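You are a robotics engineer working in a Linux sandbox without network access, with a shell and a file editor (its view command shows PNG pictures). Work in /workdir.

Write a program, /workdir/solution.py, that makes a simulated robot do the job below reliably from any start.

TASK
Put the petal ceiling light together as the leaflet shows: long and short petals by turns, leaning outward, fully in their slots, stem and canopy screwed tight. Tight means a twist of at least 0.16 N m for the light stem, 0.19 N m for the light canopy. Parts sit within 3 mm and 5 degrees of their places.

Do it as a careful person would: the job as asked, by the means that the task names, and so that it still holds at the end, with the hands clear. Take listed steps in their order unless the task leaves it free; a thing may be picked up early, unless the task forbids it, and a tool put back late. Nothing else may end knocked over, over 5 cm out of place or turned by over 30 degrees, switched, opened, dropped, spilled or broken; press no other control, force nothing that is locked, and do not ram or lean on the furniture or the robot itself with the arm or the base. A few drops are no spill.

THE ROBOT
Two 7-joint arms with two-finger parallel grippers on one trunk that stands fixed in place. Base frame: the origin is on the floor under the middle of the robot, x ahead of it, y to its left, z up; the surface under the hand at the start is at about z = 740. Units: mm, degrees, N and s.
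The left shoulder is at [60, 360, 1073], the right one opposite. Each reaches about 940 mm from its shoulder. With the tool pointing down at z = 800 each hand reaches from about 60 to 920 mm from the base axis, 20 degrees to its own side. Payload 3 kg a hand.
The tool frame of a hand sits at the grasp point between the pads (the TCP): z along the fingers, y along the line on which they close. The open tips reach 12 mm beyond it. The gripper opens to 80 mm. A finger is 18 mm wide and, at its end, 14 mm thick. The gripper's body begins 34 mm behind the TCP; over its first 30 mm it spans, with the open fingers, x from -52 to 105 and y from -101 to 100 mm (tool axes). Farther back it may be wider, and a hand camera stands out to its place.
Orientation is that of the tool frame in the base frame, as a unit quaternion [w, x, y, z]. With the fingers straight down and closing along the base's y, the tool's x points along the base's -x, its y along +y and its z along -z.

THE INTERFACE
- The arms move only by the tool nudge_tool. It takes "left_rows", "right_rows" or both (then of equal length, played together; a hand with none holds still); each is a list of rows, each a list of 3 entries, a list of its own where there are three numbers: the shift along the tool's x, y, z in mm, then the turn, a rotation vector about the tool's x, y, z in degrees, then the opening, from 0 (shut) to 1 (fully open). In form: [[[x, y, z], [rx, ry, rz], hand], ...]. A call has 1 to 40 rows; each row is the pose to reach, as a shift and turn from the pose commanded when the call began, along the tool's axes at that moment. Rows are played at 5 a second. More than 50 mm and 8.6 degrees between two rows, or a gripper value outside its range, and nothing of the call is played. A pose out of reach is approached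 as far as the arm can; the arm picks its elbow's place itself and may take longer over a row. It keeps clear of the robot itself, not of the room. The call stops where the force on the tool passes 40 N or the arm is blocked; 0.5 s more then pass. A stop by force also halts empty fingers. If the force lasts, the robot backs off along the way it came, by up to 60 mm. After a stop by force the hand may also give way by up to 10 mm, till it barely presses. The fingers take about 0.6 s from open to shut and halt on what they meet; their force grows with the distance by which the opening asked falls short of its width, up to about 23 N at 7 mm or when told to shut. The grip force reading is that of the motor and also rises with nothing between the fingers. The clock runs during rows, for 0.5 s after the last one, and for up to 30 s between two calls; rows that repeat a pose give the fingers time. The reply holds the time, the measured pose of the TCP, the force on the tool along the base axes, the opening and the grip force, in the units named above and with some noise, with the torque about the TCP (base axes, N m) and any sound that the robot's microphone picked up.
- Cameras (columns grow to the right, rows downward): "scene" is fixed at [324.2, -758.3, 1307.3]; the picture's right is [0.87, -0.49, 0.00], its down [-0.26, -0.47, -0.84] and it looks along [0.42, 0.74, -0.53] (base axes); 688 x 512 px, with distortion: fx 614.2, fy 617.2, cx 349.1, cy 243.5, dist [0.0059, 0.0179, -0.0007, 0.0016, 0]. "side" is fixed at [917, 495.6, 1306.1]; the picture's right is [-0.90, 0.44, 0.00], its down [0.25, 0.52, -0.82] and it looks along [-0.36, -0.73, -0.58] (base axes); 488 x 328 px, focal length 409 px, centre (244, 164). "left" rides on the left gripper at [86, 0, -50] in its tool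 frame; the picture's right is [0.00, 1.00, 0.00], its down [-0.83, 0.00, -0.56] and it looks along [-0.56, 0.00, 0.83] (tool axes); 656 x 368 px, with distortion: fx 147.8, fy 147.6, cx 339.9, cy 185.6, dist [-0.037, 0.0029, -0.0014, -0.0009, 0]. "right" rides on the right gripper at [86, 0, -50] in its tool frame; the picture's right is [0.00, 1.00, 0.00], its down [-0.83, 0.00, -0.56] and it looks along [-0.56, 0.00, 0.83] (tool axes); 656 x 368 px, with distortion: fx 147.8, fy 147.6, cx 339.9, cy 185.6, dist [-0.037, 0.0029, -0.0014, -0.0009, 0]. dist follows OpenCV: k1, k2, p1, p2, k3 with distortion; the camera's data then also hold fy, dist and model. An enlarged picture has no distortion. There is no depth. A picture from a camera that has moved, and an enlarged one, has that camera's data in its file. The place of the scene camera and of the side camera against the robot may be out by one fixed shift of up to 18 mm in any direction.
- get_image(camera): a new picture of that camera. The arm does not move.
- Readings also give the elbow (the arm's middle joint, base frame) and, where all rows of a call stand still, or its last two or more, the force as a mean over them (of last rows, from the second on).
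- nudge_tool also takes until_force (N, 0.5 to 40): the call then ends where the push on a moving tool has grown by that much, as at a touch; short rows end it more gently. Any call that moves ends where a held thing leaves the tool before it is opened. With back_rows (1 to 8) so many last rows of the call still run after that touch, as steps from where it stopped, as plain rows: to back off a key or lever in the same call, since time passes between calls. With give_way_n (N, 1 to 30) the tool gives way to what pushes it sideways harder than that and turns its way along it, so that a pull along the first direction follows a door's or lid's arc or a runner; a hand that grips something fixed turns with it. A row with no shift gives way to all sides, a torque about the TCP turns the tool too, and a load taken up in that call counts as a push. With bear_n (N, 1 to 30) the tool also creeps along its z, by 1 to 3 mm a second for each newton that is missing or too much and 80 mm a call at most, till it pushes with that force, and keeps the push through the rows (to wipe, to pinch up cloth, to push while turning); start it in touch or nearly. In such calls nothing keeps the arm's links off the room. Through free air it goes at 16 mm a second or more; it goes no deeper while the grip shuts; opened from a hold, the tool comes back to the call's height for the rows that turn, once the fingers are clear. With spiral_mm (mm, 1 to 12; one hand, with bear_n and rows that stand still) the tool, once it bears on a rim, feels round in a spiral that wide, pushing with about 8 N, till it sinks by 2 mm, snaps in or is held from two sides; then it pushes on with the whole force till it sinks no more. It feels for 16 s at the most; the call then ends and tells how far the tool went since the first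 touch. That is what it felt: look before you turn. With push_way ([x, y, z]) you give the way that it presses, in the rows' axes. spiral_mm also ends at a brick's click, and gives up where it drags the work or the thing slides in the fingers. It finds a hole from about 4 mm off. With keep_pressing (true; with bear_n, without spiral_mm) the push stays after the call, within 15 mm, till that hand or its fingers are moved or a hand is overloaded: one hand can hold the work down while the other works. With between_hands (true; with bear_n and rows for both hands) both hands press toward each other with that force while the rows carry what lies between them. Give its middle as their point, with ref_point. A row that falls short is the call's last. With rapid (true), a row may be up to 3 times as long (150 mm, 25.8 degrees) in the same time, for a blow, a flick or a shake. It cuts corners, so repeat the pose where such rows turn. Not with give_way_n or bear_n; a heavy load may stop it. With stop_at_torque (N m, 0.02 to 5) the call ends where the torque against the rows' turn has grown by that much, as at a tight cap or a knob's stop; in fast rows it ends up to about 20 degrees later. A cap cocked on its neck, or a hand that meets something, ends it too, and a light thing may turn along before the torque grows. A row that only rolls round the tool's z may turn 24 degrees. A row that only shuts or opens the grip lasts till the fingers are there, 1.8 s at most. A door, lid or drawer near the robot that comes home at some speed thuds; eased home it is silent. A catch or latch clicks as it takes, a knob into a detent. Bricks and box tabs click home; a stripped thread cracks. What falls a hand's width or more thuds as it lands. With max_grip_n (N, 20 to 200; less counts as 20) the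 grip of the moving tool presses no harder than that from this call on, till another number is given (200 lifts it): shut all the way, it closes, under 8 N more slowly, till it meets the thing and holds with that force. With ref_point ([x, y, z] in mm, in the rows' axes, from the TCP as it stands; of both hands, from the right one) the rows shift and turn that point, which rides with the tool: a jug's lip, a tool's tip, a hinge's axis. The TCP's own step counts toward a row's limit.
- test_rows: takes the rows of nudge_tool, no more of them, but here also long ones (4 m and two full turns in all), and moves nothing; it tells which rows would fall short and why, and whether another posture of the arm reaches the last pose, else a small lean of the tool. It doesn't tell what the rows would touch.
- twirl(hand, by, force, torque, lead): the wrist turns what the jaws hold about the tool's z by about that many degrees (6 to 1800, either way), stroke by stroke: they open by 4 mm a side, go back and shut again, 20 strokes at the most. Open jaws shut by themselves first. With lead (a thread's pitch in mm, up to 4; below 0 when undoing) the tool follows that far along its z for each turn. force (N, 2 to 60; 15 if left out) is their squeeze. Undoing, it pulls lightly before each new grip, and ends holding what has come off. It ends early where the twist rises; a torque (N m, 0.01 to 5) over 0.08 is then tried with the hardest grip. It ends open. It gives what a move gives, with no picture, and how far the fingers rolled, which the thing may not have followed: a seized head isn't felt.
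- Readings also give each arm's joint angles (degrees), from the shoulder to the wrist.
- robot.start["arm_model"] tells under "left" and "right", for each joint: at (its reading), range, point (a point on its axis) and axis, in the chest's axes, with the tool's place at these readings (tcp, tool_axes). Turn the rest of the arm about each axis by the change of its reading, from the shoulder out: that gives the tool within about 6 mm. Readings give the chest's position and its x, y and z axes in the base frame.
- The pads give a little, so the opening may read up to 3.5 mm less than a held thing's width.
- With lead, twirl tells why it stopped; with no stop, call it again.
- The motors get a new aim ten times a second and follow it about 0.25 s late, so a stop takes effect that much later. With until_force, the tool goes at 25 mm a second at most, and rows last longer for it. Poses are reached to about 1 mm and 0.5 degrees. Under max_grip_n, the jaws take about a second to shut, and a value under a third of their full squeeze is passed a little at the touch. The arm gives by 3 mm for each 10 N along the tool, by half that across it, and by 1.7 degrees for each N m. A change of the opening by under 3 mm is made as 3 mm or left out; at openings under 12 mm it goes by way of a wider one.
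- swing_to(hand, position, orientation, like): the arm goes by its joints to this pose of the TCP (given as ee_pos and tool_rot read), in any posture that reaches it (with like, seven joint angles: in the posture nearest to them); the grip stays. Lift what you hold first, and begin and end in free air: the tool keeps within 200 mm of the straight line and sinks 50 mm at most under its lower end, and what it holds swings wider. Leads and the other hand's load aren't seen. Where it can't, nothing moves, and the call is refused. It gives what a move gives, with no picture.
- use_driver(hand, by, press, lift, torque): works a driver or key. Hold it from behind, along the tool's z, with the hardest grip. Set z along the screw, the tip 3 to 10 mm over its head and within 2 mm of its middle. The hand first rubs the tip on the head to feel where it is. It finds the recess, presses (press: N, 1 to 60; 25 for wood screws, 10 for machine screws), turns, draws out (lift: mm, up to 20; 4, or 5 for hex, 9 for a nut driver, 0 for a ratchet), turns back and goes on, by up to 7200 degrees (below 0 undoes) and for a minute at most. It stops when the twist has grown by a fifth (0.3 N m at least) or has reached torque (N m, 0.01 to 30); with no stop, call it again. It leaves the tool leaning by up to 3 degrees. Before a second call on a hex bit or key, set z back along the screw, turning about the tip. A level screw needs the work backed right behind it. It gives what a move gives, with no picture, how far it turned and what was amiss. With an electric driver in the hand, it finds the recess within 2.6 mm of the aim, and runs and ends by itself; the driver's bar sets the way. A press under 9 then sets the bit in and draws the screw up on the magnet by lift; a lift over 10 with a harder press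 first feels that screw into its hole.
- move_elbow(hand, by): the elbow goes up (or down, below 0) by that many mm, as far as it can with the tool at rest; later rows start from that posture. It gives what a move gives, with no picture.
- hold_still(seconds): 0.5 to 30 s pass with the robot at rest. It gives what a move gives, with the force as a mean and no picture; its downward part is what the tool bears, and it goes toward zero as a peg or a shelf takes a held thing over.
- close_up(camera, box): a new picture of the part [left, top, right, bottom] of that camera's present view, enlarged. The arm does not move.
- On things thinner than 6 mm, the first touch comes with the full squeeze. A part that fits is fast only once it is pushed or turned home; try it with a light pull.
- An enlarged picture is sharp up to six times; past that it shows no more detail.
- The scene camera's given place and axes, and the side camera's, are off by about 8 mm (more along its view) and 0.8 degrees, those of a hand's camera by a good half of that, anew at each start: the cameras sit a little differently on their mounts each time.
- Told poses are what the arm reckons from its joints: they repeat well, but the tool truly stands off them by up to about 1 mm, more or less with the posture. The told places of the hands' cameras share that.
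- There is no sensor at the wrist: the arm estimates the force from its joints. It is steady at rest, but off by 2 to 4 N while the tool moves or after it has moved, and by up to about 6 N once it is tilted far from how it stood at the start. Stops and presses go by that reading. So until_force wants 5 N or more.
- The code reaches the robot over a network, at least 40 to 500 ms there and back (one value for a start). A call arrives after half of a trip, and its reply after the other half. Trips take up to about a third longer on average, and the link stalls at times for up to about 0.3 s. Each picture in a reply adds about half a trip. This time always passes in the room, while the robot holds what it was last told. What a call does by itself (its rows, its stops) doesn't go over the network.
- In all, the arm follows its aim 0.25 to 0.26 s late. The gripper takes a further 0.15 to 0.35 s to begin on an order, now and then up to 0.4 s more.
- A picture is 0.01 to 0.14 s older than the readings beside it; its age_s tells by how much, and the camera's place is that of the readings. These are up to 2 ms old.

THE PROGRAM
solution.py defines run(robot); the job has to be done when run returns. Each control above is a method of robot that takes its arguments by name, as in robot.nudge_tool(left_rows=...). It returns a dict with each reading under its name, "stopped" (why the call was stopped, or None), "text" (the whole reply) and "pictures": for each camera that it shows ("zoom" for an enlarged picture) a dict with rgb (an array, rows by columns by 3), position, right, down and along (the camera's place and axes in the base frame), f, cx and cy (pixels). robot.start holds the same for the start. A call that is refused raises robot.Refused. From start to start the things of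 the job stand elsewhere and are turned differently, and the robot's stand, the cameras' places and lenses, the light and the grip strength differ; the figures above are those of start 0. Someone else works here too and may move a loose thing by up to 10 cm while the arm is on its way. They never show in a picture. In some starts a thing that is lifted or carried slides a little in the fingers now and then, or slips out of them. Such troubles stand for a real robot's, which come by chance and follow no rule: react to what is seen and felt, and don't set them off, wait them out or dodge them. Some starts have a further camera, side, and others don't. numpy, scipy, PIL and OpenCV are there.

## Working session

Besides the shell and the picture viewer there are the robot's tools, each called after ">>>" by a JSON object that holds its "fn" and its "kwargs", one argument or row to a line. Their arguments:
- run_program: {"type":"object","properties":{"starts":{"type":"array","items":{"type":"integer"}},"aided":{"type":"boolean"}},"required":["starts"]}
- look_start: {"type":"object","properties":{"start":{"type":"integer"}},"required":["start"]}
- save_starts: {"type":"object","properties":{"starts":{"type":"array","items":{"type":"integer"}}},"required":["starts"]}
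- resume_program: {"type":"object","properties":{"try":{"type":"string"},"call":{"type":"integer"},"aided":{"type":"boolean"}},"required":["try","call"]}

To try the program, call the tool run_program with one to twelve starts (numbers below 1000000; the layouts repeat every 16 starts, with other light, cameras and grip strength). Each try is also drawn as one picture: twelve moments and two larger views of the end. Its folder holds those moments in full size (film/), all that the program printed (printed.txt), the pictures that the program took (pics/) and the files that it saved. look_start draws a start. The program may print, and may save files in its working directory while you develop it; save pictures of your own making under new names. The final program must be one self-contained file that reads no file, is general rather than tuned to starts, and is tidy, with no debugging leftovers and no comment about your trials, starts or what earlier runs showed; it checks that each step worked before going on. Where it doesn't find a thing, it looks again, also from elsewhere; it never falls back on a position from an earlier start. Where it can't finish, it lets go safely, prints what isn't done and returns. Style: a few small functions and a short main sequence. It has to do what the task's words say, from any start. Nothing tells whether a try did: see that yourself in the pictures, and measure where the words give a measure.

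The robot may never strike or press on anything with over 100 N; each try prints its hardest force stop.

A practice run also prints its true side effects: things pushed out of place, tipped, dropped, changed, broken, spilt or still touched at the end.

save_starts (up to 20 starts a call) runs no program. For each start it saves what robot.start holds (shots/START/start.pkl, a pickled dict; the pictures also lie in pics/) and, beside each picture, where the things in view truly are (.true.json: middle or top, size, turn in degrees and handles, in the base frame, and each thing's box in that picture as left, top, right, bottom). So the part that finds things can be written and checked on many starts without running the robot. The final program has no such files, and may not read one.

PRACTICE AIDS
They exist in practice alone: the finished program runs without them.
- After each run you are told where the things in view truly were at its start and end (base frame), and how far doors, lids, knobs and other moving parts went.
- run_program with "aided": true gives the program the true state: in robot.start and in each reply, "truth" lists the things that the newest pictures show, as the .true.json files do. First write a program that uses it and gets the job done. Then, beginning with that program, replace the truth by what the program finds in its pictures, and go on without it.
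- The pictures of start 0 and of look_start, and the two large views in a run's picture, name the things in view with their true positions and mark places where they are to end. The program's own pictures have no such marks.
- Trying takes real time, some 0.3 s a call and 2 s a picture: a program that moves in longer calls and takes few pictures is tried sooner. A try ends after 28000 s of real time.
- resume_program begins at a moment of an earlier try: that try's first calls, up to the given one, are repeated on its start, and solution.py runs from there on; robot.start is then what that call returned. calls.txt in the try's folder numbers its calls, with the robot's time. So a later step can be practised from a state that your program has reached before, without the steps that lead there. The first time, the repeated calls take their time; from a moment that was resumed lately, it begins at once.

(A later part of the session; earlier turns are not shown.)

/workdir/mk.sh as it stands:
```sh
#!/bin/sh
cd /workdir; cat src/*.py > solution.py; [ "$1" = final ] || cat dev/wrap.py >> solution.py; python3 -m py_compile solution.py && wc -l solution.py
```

```bash
cd /workdir && cat src/40_grasps.py src/45_handling.py
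```

```text
# ---------------------------------------------------------------- grasps and seats

Grasp = collections.namedtuple("Grasp", "tool width opening cost final")
Grasp.__doc__ = "A tool pose in a part's frame; `final` grasps are those with which the part can be mounted."


def grasps_about(shape, frame, width, cost, depths, leans=((0, 0),), extras=(12,), angles=range(0, 360, 15), final=False):
    """Grasps that close along the y of a frame, coming from the given angles round it.

    A lean is a roll and a yaw by which the fingers stand askew to the faces that they meet.
    """
    for angle, flip, depth in itertools.product(angles, (0, 180), depths):
        square = frame @ turn(y=angle) @ turn(z=flip)
        if hand_room(square @ shift(z=-depth), width + 3, shape.skin, 1) > 0:
            for (roll, yaw), extra in itertools.product(leans, extras):
                lowest = depth + abs(roll) * width / 115
                if lowest < 10.6:
                    odd = ramp(lowest, 5, 10) + abs(roll) / 25 + abs(yaw) / 12 + abs(extra - extras[0]) / 15
                    tool = square @ turn(x=roll) @ turn(z=yaw) @ shift(z=-depth)
                    yield Grasp(tool, width, width + extra, cost + odd + final * abs(angle) / 60, final)


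def on_spine(shape, along):
    """The middle and the width of a petal, so many facets from the root of its tab."""
    x, z, width = (np.interp(along, range(len(row)), row) for row in shape.spine.T)
    return np.array([x, 0, z]), width


def petal_grasps(shape):
    spine = [on_spine(shape, along)[0] for along in range(len(shape.spine))]
    widest, tab = shape.spine[:, 2].argmax(), shift(z=-11.5)
    askew = list(itertools.product((0, -10, 10, -20, 20), (0, -12, 12, -24, 24)))
    rolled = [(roll, 0) for roll in range(-30, 31, 15)]
    yield from grasps_about(shape, tab, TAB_WIDTH, 0.6 * (shape is LONG), (2, 5, 7.5, 9.5), askew, (12, 8, 5))
    for along in (0, -0.33, -0.67, -1, -1.5, -2, -2.5, 0.4):
        place, width = on_spine(shape, widest + along)
        width = min(width + 1.5, shape.spine[widest, 2])
        yield from grasps_about(shape, shift(*place), width, 0.3 + 0.6 * abs(along), (2, 5, 8), askew[:15],
                                (12, 7, 4), range(60, 331, 15))
    yield from grasps_about(shape, tab @ turn(z=90), 3, 0.3, (2, 5), rolled, (17,))
    for a, b in zip(spine[2:-1], spine[3:]):
        yield from grasps_about(shape, tool_pose((a + b) / 2, a - b, np.cross(a - b, (0, 1, 0))), 2, 0.3, (0, 6),
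                                rolled, (18,), (60, 75, 90, 105, 120, 240, 255, 270, 285, 300))
    a, b = spine[-2:]
    tip = tool_pose(b + unit(a - b) * (length(a - b) - 8), a - b, np.cross(a - b, (0, 1, 0)))
    yield from grasps_about(shape, tip, 2, 0, (3,), extras=(20,), angles=range(-45, 46, 15), final=True)


def round_grasps(shape):
    """Grasps across a round part. From far off its axis, it cannot be stood up without the other hand."""
    width = 2 * shape.vertices[:, 0].max()
    top, *lower = {RING: (22, 15, 8), STEM: (118, 60, 12), CANOPY: (28,)}[shape]
    for height in (top, *lower):
        frame, cost = shift(z=height) @ turn(y=180), 1 + (shape is STEM and height != top)
        yield from grasps_about(shape, frame, width, cost, (1, 6, 8), extras=(14, 8), angles=range(-45, 46, 15))
        yield from grasps_about(shape, frame, width, 6 - cost, (1, 6), extras=(14, 8), angles=range(60, 301, 15))
    yield from grasps_about(shape, shift(z=top) @ turn(y=180), width, 0, (1,), extras=(14, 8),
                            angles=(0,) if shape in SCREWED else range(-30, 31, 10), final=True)


@functools.cache
def grasps_of(shape):
    return sorted(petal_grasps(shape) if shape in PETALS else round_grasps(shape), key=lambda grasp: grasp.cost)


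def free_seats(cell, shape):
    """The poses on the hub that a part may take next; short and long petals go by turns."""
    if shape not in PETALS:
        return [spin @ shift(z=SEAT_HEIGHT[shape]) for spin in spins(15)]
    seats = [slot @ shift(z=TAB_LENGTH - ENTRY[shape]) for slot in SLOTS]
    taken = {k: thing.shape for k, seat in enumerate(seats) for thing in cell.mounted() if np.allclose(thing.seat, seat)}
    return [seat for k, seat in enumerate(seats)
            if k not in taken and all(((k - j) % 2 == 0) == (other is shape) for j, other in taken.items())]


def seat_costs(cell, arm, thing, holds):
    """How hard it is to bring a part to each free seat, for each tool pose in the part's frame.

    The camera should look steeply at a petal's slot, and the petal should not hang over loose parts.
    """
    seats = cell.hub.pose @ np.array(free_seats(cell, thing.shape))
    tools = (seats @ np.array(holds)[:, None]).reshape(-1, 4, 4)
    strain, joints = arm.strain(tools)
    strain = np.maximum(strain, arm.strain(shift(z=ENTRY[thing.shape] + HOVER) @ tools)[0])
    gap = 22 if thing.shape in PETALS else 2 * thing.shape.vertices[:, 0].max() + 12
    obstacles, reached = cell.obstacles(but=thing), np.isfinite(strain)
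    if reached.any():
        room = np.minimum(*(obstacles.room_for(arm.kinematics, joints[reached], shift(z=up) @ tools[reached], gap)
                            for up in (0, ENTRY[thing.shape] + HOVER)))
        strain[reached] += np.where(room > 2, ramp(room, 10, 2), np.inf)
    sights = unit((tools @ arm.mount)[:, :3, 3].reshape(len(holds), -1, 3) - (seats @ (0, 0, -TAB_LENGTH, 1))[:, :3])
    costs = strain.reshape(len(holds), len(seats))
    if thing.shape in PETALS:
        costs += 3 * ramp(sights[..., 2], 0.82, 0.55)
        costs += np.where(obstacles.room_at(moved(seats, thing.shape.probe[thing.shape.probe[:, 2] > 25])) > 3, 0, np.inf)
        for other in cell.of(thing.shape):
            if other.seat is None and other is not thing:
                costs += 2 * ramp(length((seats @ (50, 0, 0, 1) - other.pose @ (30, 0, 35, 1))[:, :2]), 150, 60)
    return costs


def final_grasps(cell, arm, thing):
    """The grasps with which an arm could mount a part, with the cost of that added."""
    grasps = [grasp for grasp in grasps_of(thing.shape) if grasp.final]
    costs = seat_costs(cell, arm, thing, [grasp.tool for grasp in grasps]).min(1)
    return [grasp._replace(cost=grasp.cost + cost) for grasp, cost in zip(grasps, costs) if np.isfinite(cost)]


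def beside(shape, hold, gap, grasps):
    """Those of the grasps that a hand can come in for while the other holds the part and then draws back."""
    fingers = [(finger, where @ shift(z=-back)) for finger, where in hand_solids(hold, gap + 14) for back in (0, 40)]
    points = np.vstack([moved(where, part.probe) for part, where in fingers] + [shape.skin])
    points = points[length(points - shape.middle) < 300]
    return (grasp for grasp in grasps if hold[:3, 2] @ grasp.tool[:3, 2] < 0.6 and
            all(hand_room(grasp.tool @ shift(z=-back), grasp.opening, points, 5) > 4.5 for back in (0, 25, 50, 100)))


class Grasper:
    """Chooses how an arm can take a thing."""

    def __init__(self, cell, arm, thing):
        self.arm, self.thing, self.obstacles = arm, thing, cell.obstacles(but=thing)
        self.onward = final_grasps(cell, arm.other, thing)
        self.grasps = [grasp for grasp in grasps_of(thing.shape) if not grasp.final] + final_grasps(cell, arm, thing)
        if thing.shape not in PETALS:
            self.grasps = [grasp._replace(tool=spin @ grasp.tool) for spin in spins(10) for grasp in self.grasps]
        self.tools, _, self.openings, costs, final = map(np.array, zip(*self.grasps))
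        self.costs = costs + 4 * ~final
        self.blocks_other_hand = functools.cache(self.blocks_other_hand)

    def blocks_other_hand(self, k):
        grasp, shape = self.grasps[k], self.thing.shape
        return shape in PETALS and self.onward and not grasp.final and not any(beside(shape, grasp.tool, grasp.width, self.onward))

    def best(self, where, limit=np.inf):
        """The cheapest grasp on the thing at a pose, with its cost; None if there is none under the limit."""
        arm, obstacles, best = self.arm, self.obstacles, (limit, None)
        sinking, places = self.tools[:, :3, 2] @ where[2, :3], moved(where, self.tools[:, :3, 3])
        costs = self.costs + 5 * (1 + sinking) + self.thing.misgivings(places)
        order = ((sinking < -0.35) & (costs < limit)).nonzero()[0]
        points = np.vstack([obstacles.near(where[:3, 3], 380), moved(where, self.thing.shape.skin)])
        for batch in np.split(order[np.argsort(costs[order])], 300 * np.arange(1, 12) ** 2):
            batch = batch[costs[batch] < best[0]]
            for back in (0, APPROACH / 2):
                batch = batch[obstacles.roughly_free(where @ self.tools[batch] @ shift(z=-back), self.openings[batch])]
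            for part in np.split(batch, range(200, len(batch), 200)):
                tools = where @ self.tools[part[costs[part] < best[0]]]
                for cost, k, tool in sorted(zip(costs[part[:len(tools)]] + self.strain(tools), part, tools)):
                    if cost < best[0]:
                        cost += self.added_cost(k, tool, points, best[0] - cost)
                        best = min(best, (cost, self.grasps[k]), key=lambda option: option[0])
        return best

    def strain(self, tools):
        if len(tools) == 0:
            return np.zeros(0)
        strain, joints = self.arm.strain(tools)
        strain[self.obstacles.room_at(arm_balls(self.arm.kinematics, joints), ARM_RADIUS + 5) < ARM_RADIUS] = np.inf
        return np.maximum(strain, self.arm.strain(tools @ shift(z=-APPROACH))[0])

    def added_cost(self, k, tool, points, limit):
        """What it costs that a grasp is a tight fit, or leaves no room for the other hand."""
        room = 25
        for back, spare in ((0, 0), (APPROACH / 4, 0), (APPROACH / 2, 0), (APPROACH, 3)):
            room = min(room, hand_room(tool @ shift(z=-back), self.openings[k], points, 8) - spare)
            if room <= 1 or 2 * ramp(room, 5, 1) >= limit:
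                return np.inf
        return 2 * ramp(room, 5, 1) + 3 * bool(self.blocks_other_hand(k))


def best_grasp(cell, arm, thing):
    return Grasper(cell, arm, thing).best(thing.pose)


# ---------------------------------------------------------------- handling the parts

def pick(cell, arm, thing, views):
    """Take a thing that the views have just shown and lift it clear; gives the grasp.

    A petal that lies awkwardly is only slid to a better place; then there is no grasp.
    """
    cost, grasp = best_grasp(cell, arm, thing)
    lying = thing.shape in PETALS and thing.pose[2, 2] < 0.9
    plan = plan_drag(cell, arm, thing, cost) if lying and cost > AWKWARD else None
    if plan:
        return drag(cell, arm, thing, views, plan)
    if grasp is None:
        raise Trouble(f"no grasp is free on the {thing.shape.name}")
    arm.set_opening(grasp.opening)
    arm.travel(thing.pose @ grasp.tool @ shift(z=-APPROACH))
    confirm(cell, arm, thing, views)
    goal = thing.pose @ grasp.tool
    goal = shift(z=max(0, 0.8 - hand_height(goal, grasp.opening))) @ goal
    thing.tried.append(goal[:3, 3])
    arm.move(goal @ shift(z=-18), within=0.5)
    if arm.touch(goal, step=2) > 3:
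        arm.move(goal @ shift(z=-APPROACH))
        raise Lost(f"something is in the way of the {thing.shape.name}")
    arm.set_opening(0)
    if arm.gap < max(0.6, grasp.width - 6):
        arm.set_opening(grasp.opening)
        arm.back_off(APPROACH)
        raise Trouble(f"the {thing.shape.name} slipped from between the fingers")
    arm.take(thing)
    standing = thing.pose[2, 2] > 0.9
    arm.move(shift(z=24 if standing else 6) @ arm.tool, step=3)
    arm.move(arm.way_out(cell.obstacles(arm, but=thing), arm.tool), step=8)
    look_at_held(cell, arm)
    return grasp


def let_go(arm, distance=50):
    arm.held = None
    arm.set_opening(max(arm.gap + 12, 22))
    arm.back_off(distance)


def meeting_pose(cell, giver, grasp):
    """Where to hold a part so that the other hand can take it with a grasp; None if there is no such pose."""
    taker, hold, turns = giver.other, inverse(giver.grip), Rotation.random(5000, random_state=0)
    poses = many_poses(np.zeros((5000, 3)), turns) @ shift(*-(hold[:3, 3] + grasp.tool[:3, 3]) / 2)
    giving, taking = (poses @ hold)[:, :3, 2], (poses @ grasp.tool)[:, :3, 2]
    slant = 3 * np.maximum(giving[:, 2], taking[:, 2]) + giver.side * (giving - taking)[:, 1]
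    places = np.array(list(itertools.product((480, 560), range(-200, 201, 100), (900, 960, 1020))))
    order = np.argsort(slant)[:40]
    poses = np.concatenate([shift(*place) @ poses[order] for place in places])
    over_hub = ramp(length(places[:, :2] - cell.hub.pose[:2, 3]), 220, 80)
    costs = np.add.outer(over_hub + (places[:, 2] - 900) / 150, slant[order]).ravel()
    stages = [(giver, hold), (giver, hold @ shift(z=-50)), (taker, grasp.tool), (taker, grasp.tool @ shift(z=-100))]
    strains, postures = zip(*(arm.strain(poses @ tool) for arm, tool in stages))
    costs += np.maximum(*strains[:2]) + np.maximum(*strains[2:])
    obstacles = cell.obstacles(but=giver.held)
    for k in np.argsort(costs)[:min(200, np.isfinite(costs).sum())]:
        rooms = [obstacles.room_for(arm.kinematics, joints[k:k + 1], poses[k:k + 1] @ tool, 60)[0]
                 for (arm, tool), joints in zip(stages, postures)]
        balls = [arm_balls(stages[n][0].kinematics, postures[n][k:k + 1])[0] for n in (0, 2)]
        if min(*rooms, obstacles.room_at(moved(poses[k], giver.held.shape.probe))) > 20 and \
                length(balls[0][:, None] - balls[1]).min() > 2 * ARM_RADIUS + 30:
            return poses[k]
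    return None


def plan_hand_over(cell, giver):
    """A grasp for the other hand, final or else one that leads on to a final one, and where to meet."""
    thing, hold = giver.held, inverse(giver.grip)
    direct, onward = (sorted(final_grasps(cell, arm, thing), key=lambda grasp: grasp.cost) for arm in (giver.other, giver))
    grasps = direct + [grasp for grasp in grasps_of(thing.shape)[:900] if not grasp.final]
    if thing.shape not in PETALS:
        grasps = [grasp._replace(tool=spin @ grasp.tool) for grasp in grasps for spin in spins(45)]
    useful = (grasp for grasp in beside(thing.shape, hold, giver.gap, grasps)
              if grasp.final or not onward or any(beside(thing.shape, grasp.tool, grasp.width, onward)))
    for grasp in itertools.islice(useful, 12):
        where = meeting_pose(cell, giver, grasp)
        if where is not None:
            return grasp, where
    raise Trouble(f"the {thing.shape.name} cannot be passed to the other hand")


def meet(cell, giver, grasp, where):
    """Hold the part out and bring the other hand up to it; tells whether it sits as was thought."""
    thing, taker, views = giver.held, giver.other, []
    giver.travel(where @ inverse(giver.grip))
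    look_at_held(cell, giver)
    taker.set_opening(grasp.opening)
    for aside, back in ((35, 115), (-35, 115), (0, 45), (0, 22)):
        if len(views) > 1 and length(((thing.pose - where) @ grasp.tool)[:3] * (0, 0, 60, 1)).max() > 18:
            return False
        (taker.move if back < 30 else taker.travel)(thing.pose @ grasp.tool @ shift(0, aside, -back))
        views.append(taker.picture_of(thing, back / 3))
        if len(views) > 1 and not look_at_held(cell, giver, views[-3:]):
            raise Trouble(f"the {thing.shape.name} is not seen in the {giver.name} hand")
    return True


def take_over(giver, grasp):
    thing, taker = giver.held, giver.other
    goal = thing.pose @ grasp.tool
    taker.move(goal @ shift(z=-18), within=0.5)
    taker.touch(goal, force=8, step=3)
    taker.set_opening(0)
    if taker.gap < max(0.6, grasp.width - 5):
        let_go(taker, 100)
        raise Trouble(f"the {taker.name} hand missed the {thing.shape.name}")
    taker.take(thing)
    let_go(giver)


def hand_over(cell, giver):
    """Pass the part to the other hand; gives that hand and its grasp."""
    for _ in range(4):
        grasp, where = plan_hand_over(cell, giver)
        try:
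            if meet(cell, giver, grasp, where):
                take_over(giver, grasp)
                giver.park()
                look_at_held(cell, giver.other)
                return giver.other, grasp
        except Trouble:
            if not giver.held:
                raise
            giver.shunned.append(where @ inverse(giver.grip))
        giver.other.park()
    raise Trouble(f"the {giver.held.shape.name} could not be passed on")


def stances(arm):
    """Ways to rest the held thing on the table: upright if it is round, else as low as the hand allows."""
    shape = arm.held.shape
    turns = np.concatenate([[np.eye(4), pose(axes=arm.held.pose[:3, :3])],
                            many_poses(np.zeros((4000, 3)), Rotation.random(4000, random_state=0))])
    middles, lowest = moved(turns, shape.middle[None])[:, 0], moved(turns, shape.vertices)[..., 2].min(1)
    turns[:, :3, 3] = -np.c_[middles[:, :2], lowest]
    heights = middles[:, 2] - lowest
    heights[0] *= shape in PETALS
    tools = shift(z=TABLE) @ turns @ inverse(arm.grip)
    return [turns[k] for k in np.argsort(heights) if tools[k, 2, 2] < -0.5 and hand_height(tools[k], arm.gap + 12) > 0.5]


def set_down(cell, arm):
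    """Put what is held on a free spot away from the hub, within reach of an arm that can mount it."""
    thing, obstacles = arm.held, cell.obstacles(arm, but=arm.held)
    taker = min((arm, arm.other), key=lambda each: not final_grasps(cell, each, thing))
    spots = np.array(list(itertools.product(range(400, 741, 20), range(-500, 401, 20), [TABLE])))
    free = Obstacles(obstacles.points[obstacles.points[:, 2] < 1000] * (1, 1, 0)).tree.query(spots * (1, 1, 0))[0]
    costs = 4 * ramp(free, 130, 30) + length(spots - (540, 150 * taker.side, TABLE)) / 200
    costs += taker.strain(np.array([shift(*spot + 190 * UP) @ downward() for spot in spots]))[0].clip(0, 20)
    costs += arm.strain(np.array([shift(*spot + 100 * UP) @ downward() for spot in spots]))[0].clip(0, 20)
    costs += 4 * ramp(length(spots - cell.hub.pose[:3, 3]), 290, 200)
    for stance in stances(arm)[:4]:
        tools = np.array([shift(*spot) @ spin @ stance @ inverse(arm.grip)
                          for spot in spots[np.argsort(costs)[:30]] for spin in spins(30)])
        strain, joints = arm.strain(tools)
        room = arm.room(obstacles, shift(z=10) @ tools, joints)
        strain += np.where(room > 9, np.repeat(np.sort(costs)[:30], 12), np.inf) + length(joints - arm.joints) / 300
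        if np.isfinite(strain.min()):
            goal = tools[strain.argmin()]
            arm.travel(shift(z=50) @ goal)
            arm.move(shift(z=10) @ goal, within=0.5)
            arm.touch(shift(z=-6) @ goal, force=5, step=1)
            return let_go(arm, APPROACH)
    raise Trouble(f"there is no place for the {thing.shape.name}")
```

```bash
cd /workdir && cat src/46_dragging.py src/48_mounting.py src/50_main.py
```

```text
# ---------------------------------------------------------------- dragging a petal out of a tight spot

Drag = collections.namedtuple("Drag", "spot tool opening way poses")
WAYS = np.array([spin[:3, 0] for spin in spins(15)])
SPANS = np.arange(6, 109, 6)


def finger_spots(thing):
    """Spots from which a fingertip takes a lying petal along: spot, direction, risk of slipping, edge's normal.

    Beside an edge it hooks the petal. On its back it holds best where the petal rises ahead of it,
    as it does once one of its sides is pressed to the table.
    """
    skin = moved(thing.pose, thing.shape.skin)

    def tops(places):
        return np.where(length(skin[:, :2] - places[..., None, :2]) < 9, skin[:, 2], TABLE).max(-1)

    for along in (1, 2, 2.5, 3, 3.5, 4, 5, 5.5, 6, 6.4, 6.8):
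        middle, width = on_spine(thing.shape, along)
        spot = moved(thing.pose, middle)
        spot[2] = min(tops(spot), spot[2] + 3)
        for way, rise in zip(WAYS, tops(spot + 6 * WAYS) - tops(spot)):
            if rise > -0.5:
                yield spot, way, 0.2 + 1.5 * ramp(rise, 1.2, 0), np.zeros(3)
        for outwards in unit(np.outer((1, -1), thing.pose[:3, 1] * (1, 1, 0))) if 3.5 <= along <= 6 else []:
            for way in WAYS[WAYS @ outwards < -0.45]:
                yield np.r_[spot[:2], TABLE + 6] + 0.3 * width * outwards, way, 0.3, np.zeros(3)
    flat = skin * (1, 1, 0) + (TABLE + 2) * UP
    tree, around = cKDTree(flat), (flat[::5, None] + 9 * WAYS).reshape(-1, 3)
    for spot in spread_out(around[tree.query(around)[0] > 8.7], 24):
        inwards = unit(flat[tree.query(spot)[1]] - spot)
        for way in WAYS[WAYS @ inwards > 0.6]:
            yield spot, way, 0, inwards


def trailing(obstacles, thing, spots, ways, pressed):
    """How a lying thing moves, span by span, as spots on it are led along ways, and how far it pushes others.

    It swings as takes the least work, which is not at all where it is pressed down.
    """
    points, rows = moved(thing.pose, spread_out(thing.shape.skin, 60)), np.arange(len(spots))
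    depths_of, angles = obstacles.depths_about(points.mean(0), points[:, 2].max() + 10), np.linspace(-9, 9, 9)
    swings = shifts(spots)[:, None] @ [turn(z=angle) for angle in angles] @ shifts(-spots)[:, None]
    moves, pushes, allowed = [shifts(0 * spots)], [], np.tile(depths_of(points), (len(spots), 1))
    for _ in SPANS:
        options = (shifts(SPANS[0] * ways) @ moves[-1])[:, None] @ swings
        places = moved(options, points)
        depths = depths_of(places)
        push = (depths - allowed[:, None]).max(-1)
        work = length(places - moved(moves[-1], points)[:, None]).mean(-1) + 3 * push + np.outer(pressed, 10 * abs(angles))
        moves.append(options[rows, work.argmin(1)])
        pushes.append(push[rows, work.argmin(1)])
        allowed = np.minimum(allowed, depths[rows, work.argmin(1)])
    return np.stack(moves, 1), np.maximum.accumulate(pushes).T


@functools.cache
def fingertips():
    """Many tool poses with the lowest corner of a finger at the origin, and their openings."""
    leans = np.random.default_rng(0).uniform((0, -60, -24), (360, 60, 24), (5000, 3))
    turns = np.array([downward(yaw, pitch) @ turn(x=roll) for yaw, pitch, roll in leans])
    openings = np.resize([0.0, 0.0, 80.0], len(turns))
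    corners = np.c_[np.sign(turns[:, 2, :2]) * np.c_[np.full(len(turns), 9), 14 + openings / 2], np.full(len(turns), -12)]
    return turns @ shifts(corners), openings


def finger_poses(arm, obstacles, spot):
    """The ways in which an arm can put a fingertip on a spot: tool poses, openings and costs, easiest first."""
    tools, openings = fingertips()
    tools = shift(*spot) @ tools
    left = obstacles.roughly_free(tools, openings + 4)
    costs = arm.strain(tools[left])[0] + 4 * (1 + tools[left, 2, 2]) + openings[left] / 80
    order = np.argsort(costs)[:np.isfinite(costs).sum()]
    return tools[left[order]], openings[left[order]], costs[order]


def finger_path(arm, obstacles, poses, way, own):
    """The easiest of a fingertip's poses that has room to take a petal along a way; None if there is none.

    Gives its pose, opening and cost, and the whole way: it may have to go a little to meet the petal's `own` points.
    """
    tools, openings, costs = poses
    left = np.arange(len(tools))
    for part in (1, 0.5):
        left = left[obstacles.roughly_free(shift(*way * part) @ tools[left], openings[left] + 4)]
    points = obstacles.near(tools[0, :3, 3] + way / 2, 270) if len(left) else None
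    for k in itertools.islice((k for k in left if hand_room(tools[k], openings[k], own) > 0), 20):
        idle = (step for step in range(0, 21, 2)
                if not len(own) or hand_room(shift(*step * unit(way)) @ tools[k], openings[k], own, 1) < -1)
        for whole in (way + step * unit(way) for step in itertools.islice(idle, 1)):
            path = shifts([*np.outer((1, 0, 0.5, 0.17, 0.33, 0.67, 0.83), whole), HOVER * UP, whole + HOVER * UP]) @ tools[k]
            if all(hand_room(tool, openings[k], points, 2) > 1.2 for tool in path) and \
                    arm.room(obstacles, path, gap=openings[k]).min() > 1.2:
                return tools[k], openings[k], costs[k], whole
    return None


def shut_off(obstacles, points):
    """How hard a lying thing is to get at, for many sets of its points: far off, or close to other things."""
    above = points.mean(-2) + 60 * UP
    return (8 * ramp(obstacles.tree.query(above)[0], 115, 40) + length(above[..., :2] - (450, 0)) / 10 +
            2 * ramp(obstacles.tree.query(points, distance_upper_bound=25)[0], 25, 0).mean(-1))


def plan_drag(cell, arm, thing, limit):
    """A drag after which a lying petal is easier to take, or at least lies more in the open; None if in vain."""
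    graspers, skin = [Grasper(cell, each, thing) for each in cell.arms], moved(thing.pose, thing.shape.skin)
    obstacles, best, ends = graspers[0].obstacles, (limit, None), []
    spots, ways, slips, normals = map(np.array, zip(*finger_spots(thing)))
    moves, pushes = trailing(obstacles, thing, spots, ways, slips > 0)
    hooked = np.einsum("nsij,nj,ni->ns", moves[:, 1:, :3, :3], normals, ways) > 0.45
    points = moved(moves @ thing.pose, thing.shape.probe[::8])
    prospects = shut_off(obstacles, points[:, 1:]) - shut_off(obstacles, points[0, 0]) + HOPELESS
    on_table = points[:, 1:, :, 0].min(-1) > min(TABLE_EDGE + 40, skin[:, 0].min())
    possible = np.logical_and.accumulate((hooked | (slips[:, None] > 0)) & (pushes < 6) & on_table, 1)
    costs = np.where(possible, SPANS / 50 + np.outer(slips, SPANS) / 15 + pushes / 2, np.inf)
    costs += thing.misgivings(spots)[:, None]
    poses_at = functools.cache(lambda spot: finger_poses(arm, obstacles, spot))
    for n, k in zip(*np.unravel_index(np.argsort((costs + 0.5 * prospects).ravel()), costs.shape)):
        end, own = points[n, k + 1], skin[:0] if slips[n] else skin
        if len(ends) < 80 and costs[n, k] + 4.5 < best[0] and all(length(end - other).max() > 10 for other in ends):
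            path = finger_path(arm, obstacles, poses_at(tuple(spots[n])), SPANS[k] * ways[n], own)
            if path:
                ends.append(end)
                tool, opening, cost, way = path
                after = min(prospects[n, k], HOPELESS, best[0] - costs[n, k] - cost + 1)
                for grasper in graspers:
                    after = grasper.best(moves[n, k + 1] @ thing.pose, after)[0]
                if after < HOPELESS - 0.3 and costs[n, k] + cost + after < best[0]:
                    best = costs[n, k] + cost + after, Drag(spots[n], tool, opening, way, moves[n, k + 1::-1] @ thing.pose)
    return best[1]


def drag(cell, arm, thing, views, plan):
    """Slide a petal with a fingertip, pressing if that is on the petal's back, and see where it came to."""
    arm.set_opening(plan.opening)
    arm.travel(shift(z=HOVER) @ plan.tool)
    confirm(cell, arm, thing, views)
    arm.move(shift(z=25) @ plan.tool, within=0.5)
    on_its_back = max(arm.touch(plan.tool, force=5, step=2), plan.spot[2] - TABLE) > 3
    start, options = arm.tool, {"bear_n": 5, "push_way": (-arm.tool[2, :3]).tolist()} if on_its_back else {}
    stopped = on_its_back and arm.play(np.zeros((5, 6)), **options)
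    for part in parts_of(np.r_[plan.way, 0, 0, 0], 20)[:, :3]:
        rest = (start[:3, 3] + part - arm.tool[:3, 3]) * (1, 1, not on_its_back)
        stopped = stopped or arm.play(parts_of(np.r_[rest @ start[:3, :3], 0, 0, 0], 2), **options or {"until_force": 9})
    arm.move(shift(z=HOVER) @ arm.tool, step=5)
    before, thing.pose = thing.pose, plan.poses[0]
    views = views_of(cell, arm, thing, margin=20 + length(plan.way) / 2)
    swings = [shift(*plan.spot) @ turn(z=angle) @ shift(*-plan.spot) for angle in (0, 18, -18)]
    guesses = [where @ inverse(before) @ swing @ before for swing in swings for where in plan.poses[::-2][::-1]]
    thing.pose, _ = cell.refit(thing, views, inverse(thing.pose) @ guesses)
    locate(cell, thing, views)
    if shifted(thing.shape, before, thing.pose) < 0.4 * shifted(thing.shape, before, plan.poses[0]):
        thing.tried.append(plan.spot)


# ---------------------------------------------------------------- mounting the parts

def off_seat(cell, thing, seat):
    """The shift of a part's lower end from a seat, and the angle by which it is out."""
    end = shift(z=thing.shape.vertices[:, 2].min())
    error = inverse(cell.hub.pose @ seat @ end) @ thing.pose @ end
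    angles = twist(error)[3:] if thing.shape in PETALS else np.degrees(np.arccos(min(error[2, 2], 1)))
    return error[:3, 3], np.linalg.norm(angles)


def line_up(cell, arm, seat):
    """Bring the held part just over a seat, going by pictures of both from the same spot."""
    thing = arm.held
    for height in (8, 5, 5, 5):
        locate_hub(cell, arm)
        look_at_held(cell, arm)
        error, angle = off_seat(cell, thing, seat)
        if length(error[:2]) < 9 and angle < 2 and error[2] < ENTRY[thing.shape] + 12:
            break
        arm.move(cell.hub.pose @ seat @ shift(z=ENTRY[thing.shape] + height) @ inverse(arm.grip), step=8)


def insert(cell, arm):
    """Bring the held part into the easiest free seat, or onto its thread.

    A petal first touches down beside its slot: that tells how far its tab is from the camera.
    """
    thing, entry = arm.held, ENTRY[arm.held.shape]
    seat = free_seats(cell, thing.shape)[seat_costs(cell, arm, thing, [inverse(arm.grip)]).argmin()]

    def tool_at(height, aside=(0, 0)):
        return cell.hub.pose @ seat @ shift(*aside, height) @ inverse(arm.grip)

    arm.travel(tool_at(entry + HOVER))
    tries = [(0, 0), (0, 0), (0, 1.4), (0, -1.4), (0.9, 0), (-0.9, 0), (0, 2.6), (0, -2.6)]
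    for aside in [(-7, 0)] * (thing.shape in PETALS) + tries:
        line_up(cell, arm, seat)
        arm.move(tool_at(entry + 4, aside), within=0.25)
        arm.touch(tool_at(-6, aside))
        height = off_seat(cell, thing, seat)[0][2]
        if aside in tries and height < (entry + 3 if thing.shape in SCREWED else 3):
            return
        if height > entry - 10:
            sight = (cell.hub.pose @ seat)[:3, 3] - (arm.tool @ arm.mount)[:3, 3]
            arm.hold(shift(*sight / sight[2] * (entry - height)) @ thing.pose)
        arm.move(shift(z=5 + max(0, entry - height)) @ arm.tool, step=4)
    arm.move(shift(z=HOVER) @ arm.tool)
    raise Trouble(f"the {thing.shape.name} does not go in")


def run_down(cell, arm):
    """Turn a part down its thread till the twist rises."""
    arm.held = None
    for _ in range(5):
        if cell.call("twirl", hand=arm.name, by=900, force=10, torque=0.07, lead=PITCH)["stopped"]:
            break
    arm.opening = min(arm.gap + 4, 80)


def hub_follows(cell, arm, presses):
    """Turn the gripped part on in short strokes, pressing down so hard in each; tells whether the hub came along."""
    locate_hub(cell, arm)
    start = cell.hub.pose
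    for press in presses:
        last = cell.hub.pose
        arm.play(parts_of(np.array([0, 0, 0, 0, 0, 7.0]), 1), **({"bear_n": press} if press else {}))
        locate_hub(cell, arm)
        in_all, just_now = (twist(inverse(cell.hub.pose) @ before)[5] for before in (start, last))
        if in_all > (4.5 if just_now > 2.5 else 9):
            return True
    return False


def grip_on_axis(cell, arm, thing):
    """Take hold of a part that stands on its thread, with the wrist wound back."""
    grasp = next(grasp for grasp in grasps_of(thing.shape) if grasp.final)
    middle = shift(*cell.hub.pose[:2, 3], moved(thing.pose, grasp.tool[:3, 3])[2])
    tools = np.array([middle @ downward(yaw) for yaw in range(0, 360, 10)])
    goal = tools[np.argmin(arm.strain(tools)[0] + arm.strain(tools @ turn(z=150))[0] + arm.strain(tools @ turn(z=75))[0])]
    arm.set_opening(grasp.opening)
    arm.travel(goal @ shift(z=-APPROACH))
    arm.move(goal, within=0.3)
    arm.set_opening(0)


def tighten(cell, arm, thing):
    """Turn a part on till the hub turns along or the fingers slip; either takes more than the twist asked for.

    The canopy's twist also goes through the stem. The hub is pressed down for it, and has to be seen to turn.
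    """
    grip_on_axis(cell, arm, thing)
    followed = hub_follows(cell, arm, [0] * 6 if thing.shape is STEM else [8] * 13 + [6] * 3 + [4] * 3)
    let_go(arm, APPROACH)
    return followed or thing.shape is STEM


# ---------------------------------------------------------------- the job

def loose_parts(cell, shapes):
    return [thing for shape in shapes for thing in cell.of(shape) if thing.seat is None and not on_thread(cell, thing)]


def shut_in(cell):
    """The stem and the canopy, if the parts that go on before them would make them hard to take."""
    later = copy.copy(cell)
    later.things = [thing for thing in cell.things if thing.shape not in PETALS]
    later.things += [Thing(LONG, cell.hub.pose @ slot) for slot in SLOTS]
    for thing in loose_parts(cell, SCREWED):
        now, then = (min(best_grasp(each, arm, thing)[0] for arm in cell.arms) for each in (cell, later))
        if then > max(AWKWARD - 1, now + 1):
            yield thing
        later.things.remove(thing)
        later.things.append(Thing(thing.shape, cell.hub.pose @ shift(z=SEAT_HEIGHT[thing.shape])))


def in_the_way(cell, petals):
    """The parts that have to be put elsewhere before one of the petals goes in."""
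    if any(final_grasps(cell, arm, thing) for arm in cell.arms for thing in petals):
        return list(shut_in(cell))
    near = [thing for thing in loose_parts(cell, PARTS) if hub_distance(cell, thing) < 190]
    if not near:
        raise Lost(f"no slot for a {petals[0].shape.name} can be reached")
    return near


def choose(cell, shape):
    """What to do next for a shape: the step, the arm and the part.

    Parts near the hub go first, as the petals on it will hang over them.
    """
    loose = [thing for thing in cell.of(shape) if thing.seat is None]
    if not loose:
        raise Lost(f"no loose {shape.name} is to be seen")
    for thing in loose:
        if seat_under(cell, thing, 12) is not None:
            return mount, arm_for_hub(cell, thing.attempts), thing
    others = in_the_way(cell, loose) if shape in PETALS else []

    def effort(arm, thing):
        reach = length(thing.pose[:2, 3] - arm.kinematics.points[0, :2])
        return (min(best_grasp(cell, arm, thing)[0], 7 + reach / 100) + min(hub_distance(cell, thing), 200) / 12 +
                thing.attempts[arm] + 200 * (reach > 900))

    arm, thing = min(itertools.product(cell.arms, others or loose), key=lambda option: effort(*option))
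    return move_aside if others else mount, arm, thing


def arm_for_hub(cell, attempts=collections.Counter()):
    """The arm that works over the hub most easily, unless it has tried too often."""
    above = shift(z=150) @ cell.hub.pose @ downward()
    return min(cell.arms, key=lambda arm: arm.strain(above)[0][0] + attempts[arm])


def hub_distance(cell, thing):
    return length((moved(thing.pose, thing.shape.middle) - cell.hub.pose[:3, 3])[:2])


def seat_under(cell, thing, up_to):
    """The free seat that a part is in, give or take a height; None if there is none."""
    for seat in free_seats(cell, thing.shape):
        error, angle = off_seat(cell, thing, seat)
        if length(error[:2]) < 2.5 and -3 < error[2] < up_to and angle < 5:
            return seat
    return None


def examine(cell, arm, thing):
    """Look at a part closely, and at the hub too if it is near; gives the views."""
    views = views_of(cell, arm, thing)
    locate(cell, thing, views)
    if length(thing.pose[:2, 3] - cell.hub.pose[:2, 3]) < 60:
        locate_hub(cell, arm, views)
    for view in views:
        cell.clutter = carved(cell.clutter, view, cell.solids())
    return views


def bring(cell, arm, thing, views):
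    """Take a part and bring it to its seat, passing it on where needed; gives the arm that holds it there.

    A part that is not held as it has to be, as a screwed one is along its axis, is put down to be taken anew.
    """
    grasp = pick(cell, arm, thing, views)
    if grasp is None:
        return None
    for _ in range(4):
        hold = inverse(arm.grip)
        askew = thing.shape in SCREWED and hold[2, 2] > -np.cos(np.radians(3.5))
        if grasp.final and not askew and np.isfinite(seat_costs(cell, arm, thing, [hold]).min()):
            insert(cell, arm)
            return arm
        if thing.shape in ROUND and hold[2, 2] < -0.52:
            break
        arm, grasp = hand_over(cell, arm)
    set_down(cell, arm)
    return None


def on_thread(cell, thing):
    """Whether a part may have caught on its thread, so that a pull on it would lift the hub."""
    if thing.shape not in SCREWED:
        return False
    error, angle = off_seat(cell, thing, free_seats(cell, thing.shape)[0])
    return length(error[:2]) < 6 and abs(error[2]) < 14 and angle < 12


def mount(cell, arm, thing):
    """Get a part into its seat, or at least a step nearer to that."""
    screwed, views = thing.shape in SCREWED, examine(cell, arm, thing)
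    if on_thread(cell, thing):
        grip_on_axis(cell, arm, thing)
    elif seat_under(cell, thing, 1.5) is None:
        arm = bring(cell, arm, thing, views)
        if arm is None:
            return
    if arm.opening == 0:
        if screwed:
            run_down(cell, arm)
        let_go(arm)
        examine(cell, arm, thing)
    seat = seat_under(cell, thing, 1.5)
    if seat is not None and (not screwed or tighten(cell, arm, thing)):
        thing.seat = seat


def move_aside(cell, arm, thing):
    if pick(cell, arm, thing, examine(cell, arm, thing)):
        set_down(cell, arm)
        examine(cell, arm, thing)


def install(cell, shape):
    step, arm, thing = choose(cell, shape)
    thing.attempts[arm] += 5
    arm.other.park()
    step(cell, arm, thing)
    thing.attempts[arm] -= 4


def empty_hands(cell):
    """Put down what the hands still hold."""
    for arm in sorted(cell.arms, key=lambda arm: arm.held is not None):
        if arm.held and arm.gap > 0.5:
            arm.other.park()
            set_down(cell, arm)
        elif arm.opening == 0:
            let_go(arm, 30)


def missing(cell):
    return [shape for shape, count in PARTS.items() if len(cell.mounted(shape)) < count]


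def check_seats(cell):
    """Look at the lamp from three sides; a petal that is not seen in its seat counts as loose again."""
    arm = arm_for_hub(cell)
    arm.other.park()
    views = views_of(cell, arm, Thing(LAMP, cell.hub.pose), 3, 0)
    locate_hub(cell, arm, views)
    for thing in cell.mounted(SHORT) + cell.mounted(LONG):
        where, support = cell.refit(thing, views)
        error, angle = off_seat(cell, Thing(thing.shape, where), thing.seat)
        if support < 0.25 or (support > 0.6 and (length(error) > 3 or angle > 5)):
            thing.pose, thing.seat = where, None


def assemble(cell):
    """Mount part after part; after a surprise, look over the table again. Gives the troubles that were met."""
    troubles, look_again, checks_at = [], True, [[STEM, CANOPY], []]
    for _ in range(120):
        try:
            empty_hands(cell)
            if look_again:
                take_stock(cell)
                look_again = False
            if missing(cell) in checks_at:
                checks_at.remove(missing(cell))
                check_seats(cell)
            if not missing(cell) or len(troubles) > 24:
                break
            install(cell, missing(cell)[0])
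        except (Trouble, ValueError, IndexError) as trouble:
            troubles.append(str(trouble))
            look_again = look_again or type(trouble) is not Trouble
    return troubles


def stand_back(arm):
    """Lower what the hand may still hold till it rests, let go of it and draw back."""
    with contextlib.suppress(Trouble):
        if arm.held:
            arm.touch(shift(z=TABLE - arm.tool[2, 3]) @ arm.tool)
            let_go(arm)
    with contextlib.suppress(Trouble):
        arm.park()


def run(robot):
    cell = Cell(robot)
    troubles = assemble(cell)
    for arm in cell.arms:
        stand_back(arm)
    if missing(cell):
        print("Not done:", ", ".join(shape.name for shape in missing(cell)), "-", *troubles[-1:])
```

```bash
cd /workdir && cp -r src src_v4 && ./mk.sh final && awk 'length>120 {print FILENAME": "FNR": "length}' solution.py | wc -l; awk 'length>120 {print FNR": "$0}' solution.py; python3 -m pyflakes solution.py; python3 -m pycodestyle --version; grep -n -B3 '^# ------' solution.py | head -80
```

```text
2174 solution.py
17
248: PALM_BALLS = [(0, 82, -54, 24), (0, 50, -54, 24), (0, 17, -54, 24), (93, 0, -56, 18), (65, 0, -56, 18), (37, 0, -56, 18),
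258: ARM_BASE = Shape("arm's base", None, [circle(r, z, 16) for r, z in ((112, TABLE), (86, 900), (86, 1000), (102, 1030), (102, 1140))],
631:     seeds, blurred = random.permutation(seeds)[:2000], ndimage.gaussian_filter(ndimage.maximum_filter(votes.share, 3), 1)
680:     turns = [chord * angle for angle in (0, 180, 35, -35, 145, -145, 70, -70, 110, -110)] + [axis * 180 for axis in others]
730:     shown = np.max([view.colour("table") * 0] + [view.silhouette(*part) * view.colour(part[0].colour) for part in parts], 0)
1377: def grasps_about(shape, frame, width, cost, depths, leans=((0, 0),), extras=(12,), angles=range(0, 360, 15), final=False):
1441:     taken = {k: thing.shape for k, seat in enumerate(seats) for thing in cell.mounted() if np.allclose(thing.seat, seat)}
1465:         costs += np.where(obstacles.room_at(moved(seats, thing.shape.probe[thing.shape.probe[:, 2] > 25])) > 3, 0, np.inf)
1503:         return shape in PETALS and self.onward and not grasp.final and not any(beside(shape, grasp.tool, grasp.width, self.onward))
1616:     direct, onward = (sorted(final_grasps(cell, arm, thing), key=lambda grasp: grasp.cost) for arm in (giver.other, giver))
1686:     return [turns[k] for k in np.argsort(heights) if tools[k, 2, 2] < -0.5 and hand_height(tools[k], arm.gap + 12) > 0.5]
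1764:         work = length(places - moved(moves[-1], points)[:, None]).mean(-1) + 3 * push + np.outer(pressed, 10 * abs(angles))
1777:     corners = np.c_[np.sign(turns[:, 2, :2]) * np.c_[np.full(len(turns), 9), 14 + openings / 2], np.full(len(turns), -12)]
1805:             path = shifts([*np.outer((1, 0, 0.5, 0.17, 0.33, 0.67, 0.83), whole), HOVER * UP, whole + HOVER * UP]) @ tools[k]
1844:                     best = costs[n, k] + cost + after, Drag(spots[n], tool, opening, way, moves[n, k + 1::-1] @ thing.pose)
1859:         stopped = stopped or arm.play(parts_of(np.r_[rest @ start[:3, :3], 0, 0, 0], 2), **options or {"until_force": 9})
1949:     goal = tools[np.argmin(arm.strain(tools)[0] + arm.strain(tools @ turn(z=150))[0] + arm.strain(tools @ turn(z=75))[0])]
32-    """The table is not as it was thought to be."""
33-
34-
35:# ---------------------------------------------------------------- geometry
--
104-    return np.clip((value - zero) / (one - zero), 0, 1)
105-
106-
107:# ---------------------------------------------------------------- shapes of the things
--
267-    return fingers + [(shape, tool) for shape in PALM_SHAPES]
268-
269-
270:# ---------------------------------------------------------------- pictures and outline fitting
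--
544-    return hub
545-
546-
547:# ---------------------------------------------------------------- searching the table
--
751-    return clutter[~view.shows(clutter) | (view.at(cv2.blur(expected, (7, 7)), view.project(clutter)) < 235)]
752-
753-
754:# ---------------------------------------------------------------- what the arms can reach
--
797-        return joints, (length(error) < 2) & (joints[:, 6] < self.high[6])
798-
799-
800:# ---------------------------------------------------------------- room for the hands
--
887-        return np.minimum(hand, self.room_at(arm_balls(kinematics, joints), ARM_RADIUS + 25) - ARM_RADIUS)
888-
889-
890:# ---------------------------------------------------------------- the arms
--
1100-    return np.outer(np.linspace(0, 1, min(count, 40) + 1)[1:], way)
1101-
1102-
1103:# ---------------------------------------------------------------- what is on the table
--
1171-        return best_fit(thing.shape, [thing.pose @ change for change in changes], views, leeway, enough)
1172-
1173-
1174:# ---------------------------------------------------------------- looking
--
1368-    if support > 0.42:
1369-        arm.hold(where)
1370-    return support > 0.42
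1371:# ---------------------------------------------------------------- grasps and seats
--
1542-    return Grasper(cell, arm, thing).best(thing.pose)
1543-
1544-
1545:# ---------------------------------------------------------------- handling the parts
--
1711-    raise Trouble(f"there is no place for the {thing.shape.name}")
1712-
1713-
1714:# ---------------------------------------------------------------- dragging a petal out of a tight spot
--
1868-        thing.tried.append(plan.spot)
1869-
1870-
1871:# ---------------------------------------------------------------- mounting the parts
--
1964-    return followed or thing.shape is STEM
1965-
1966-
1967:# ---------------------------------------------------------------- the job
python3.13: No module named pyflakes
python3.13: No module named pycodestyle
```

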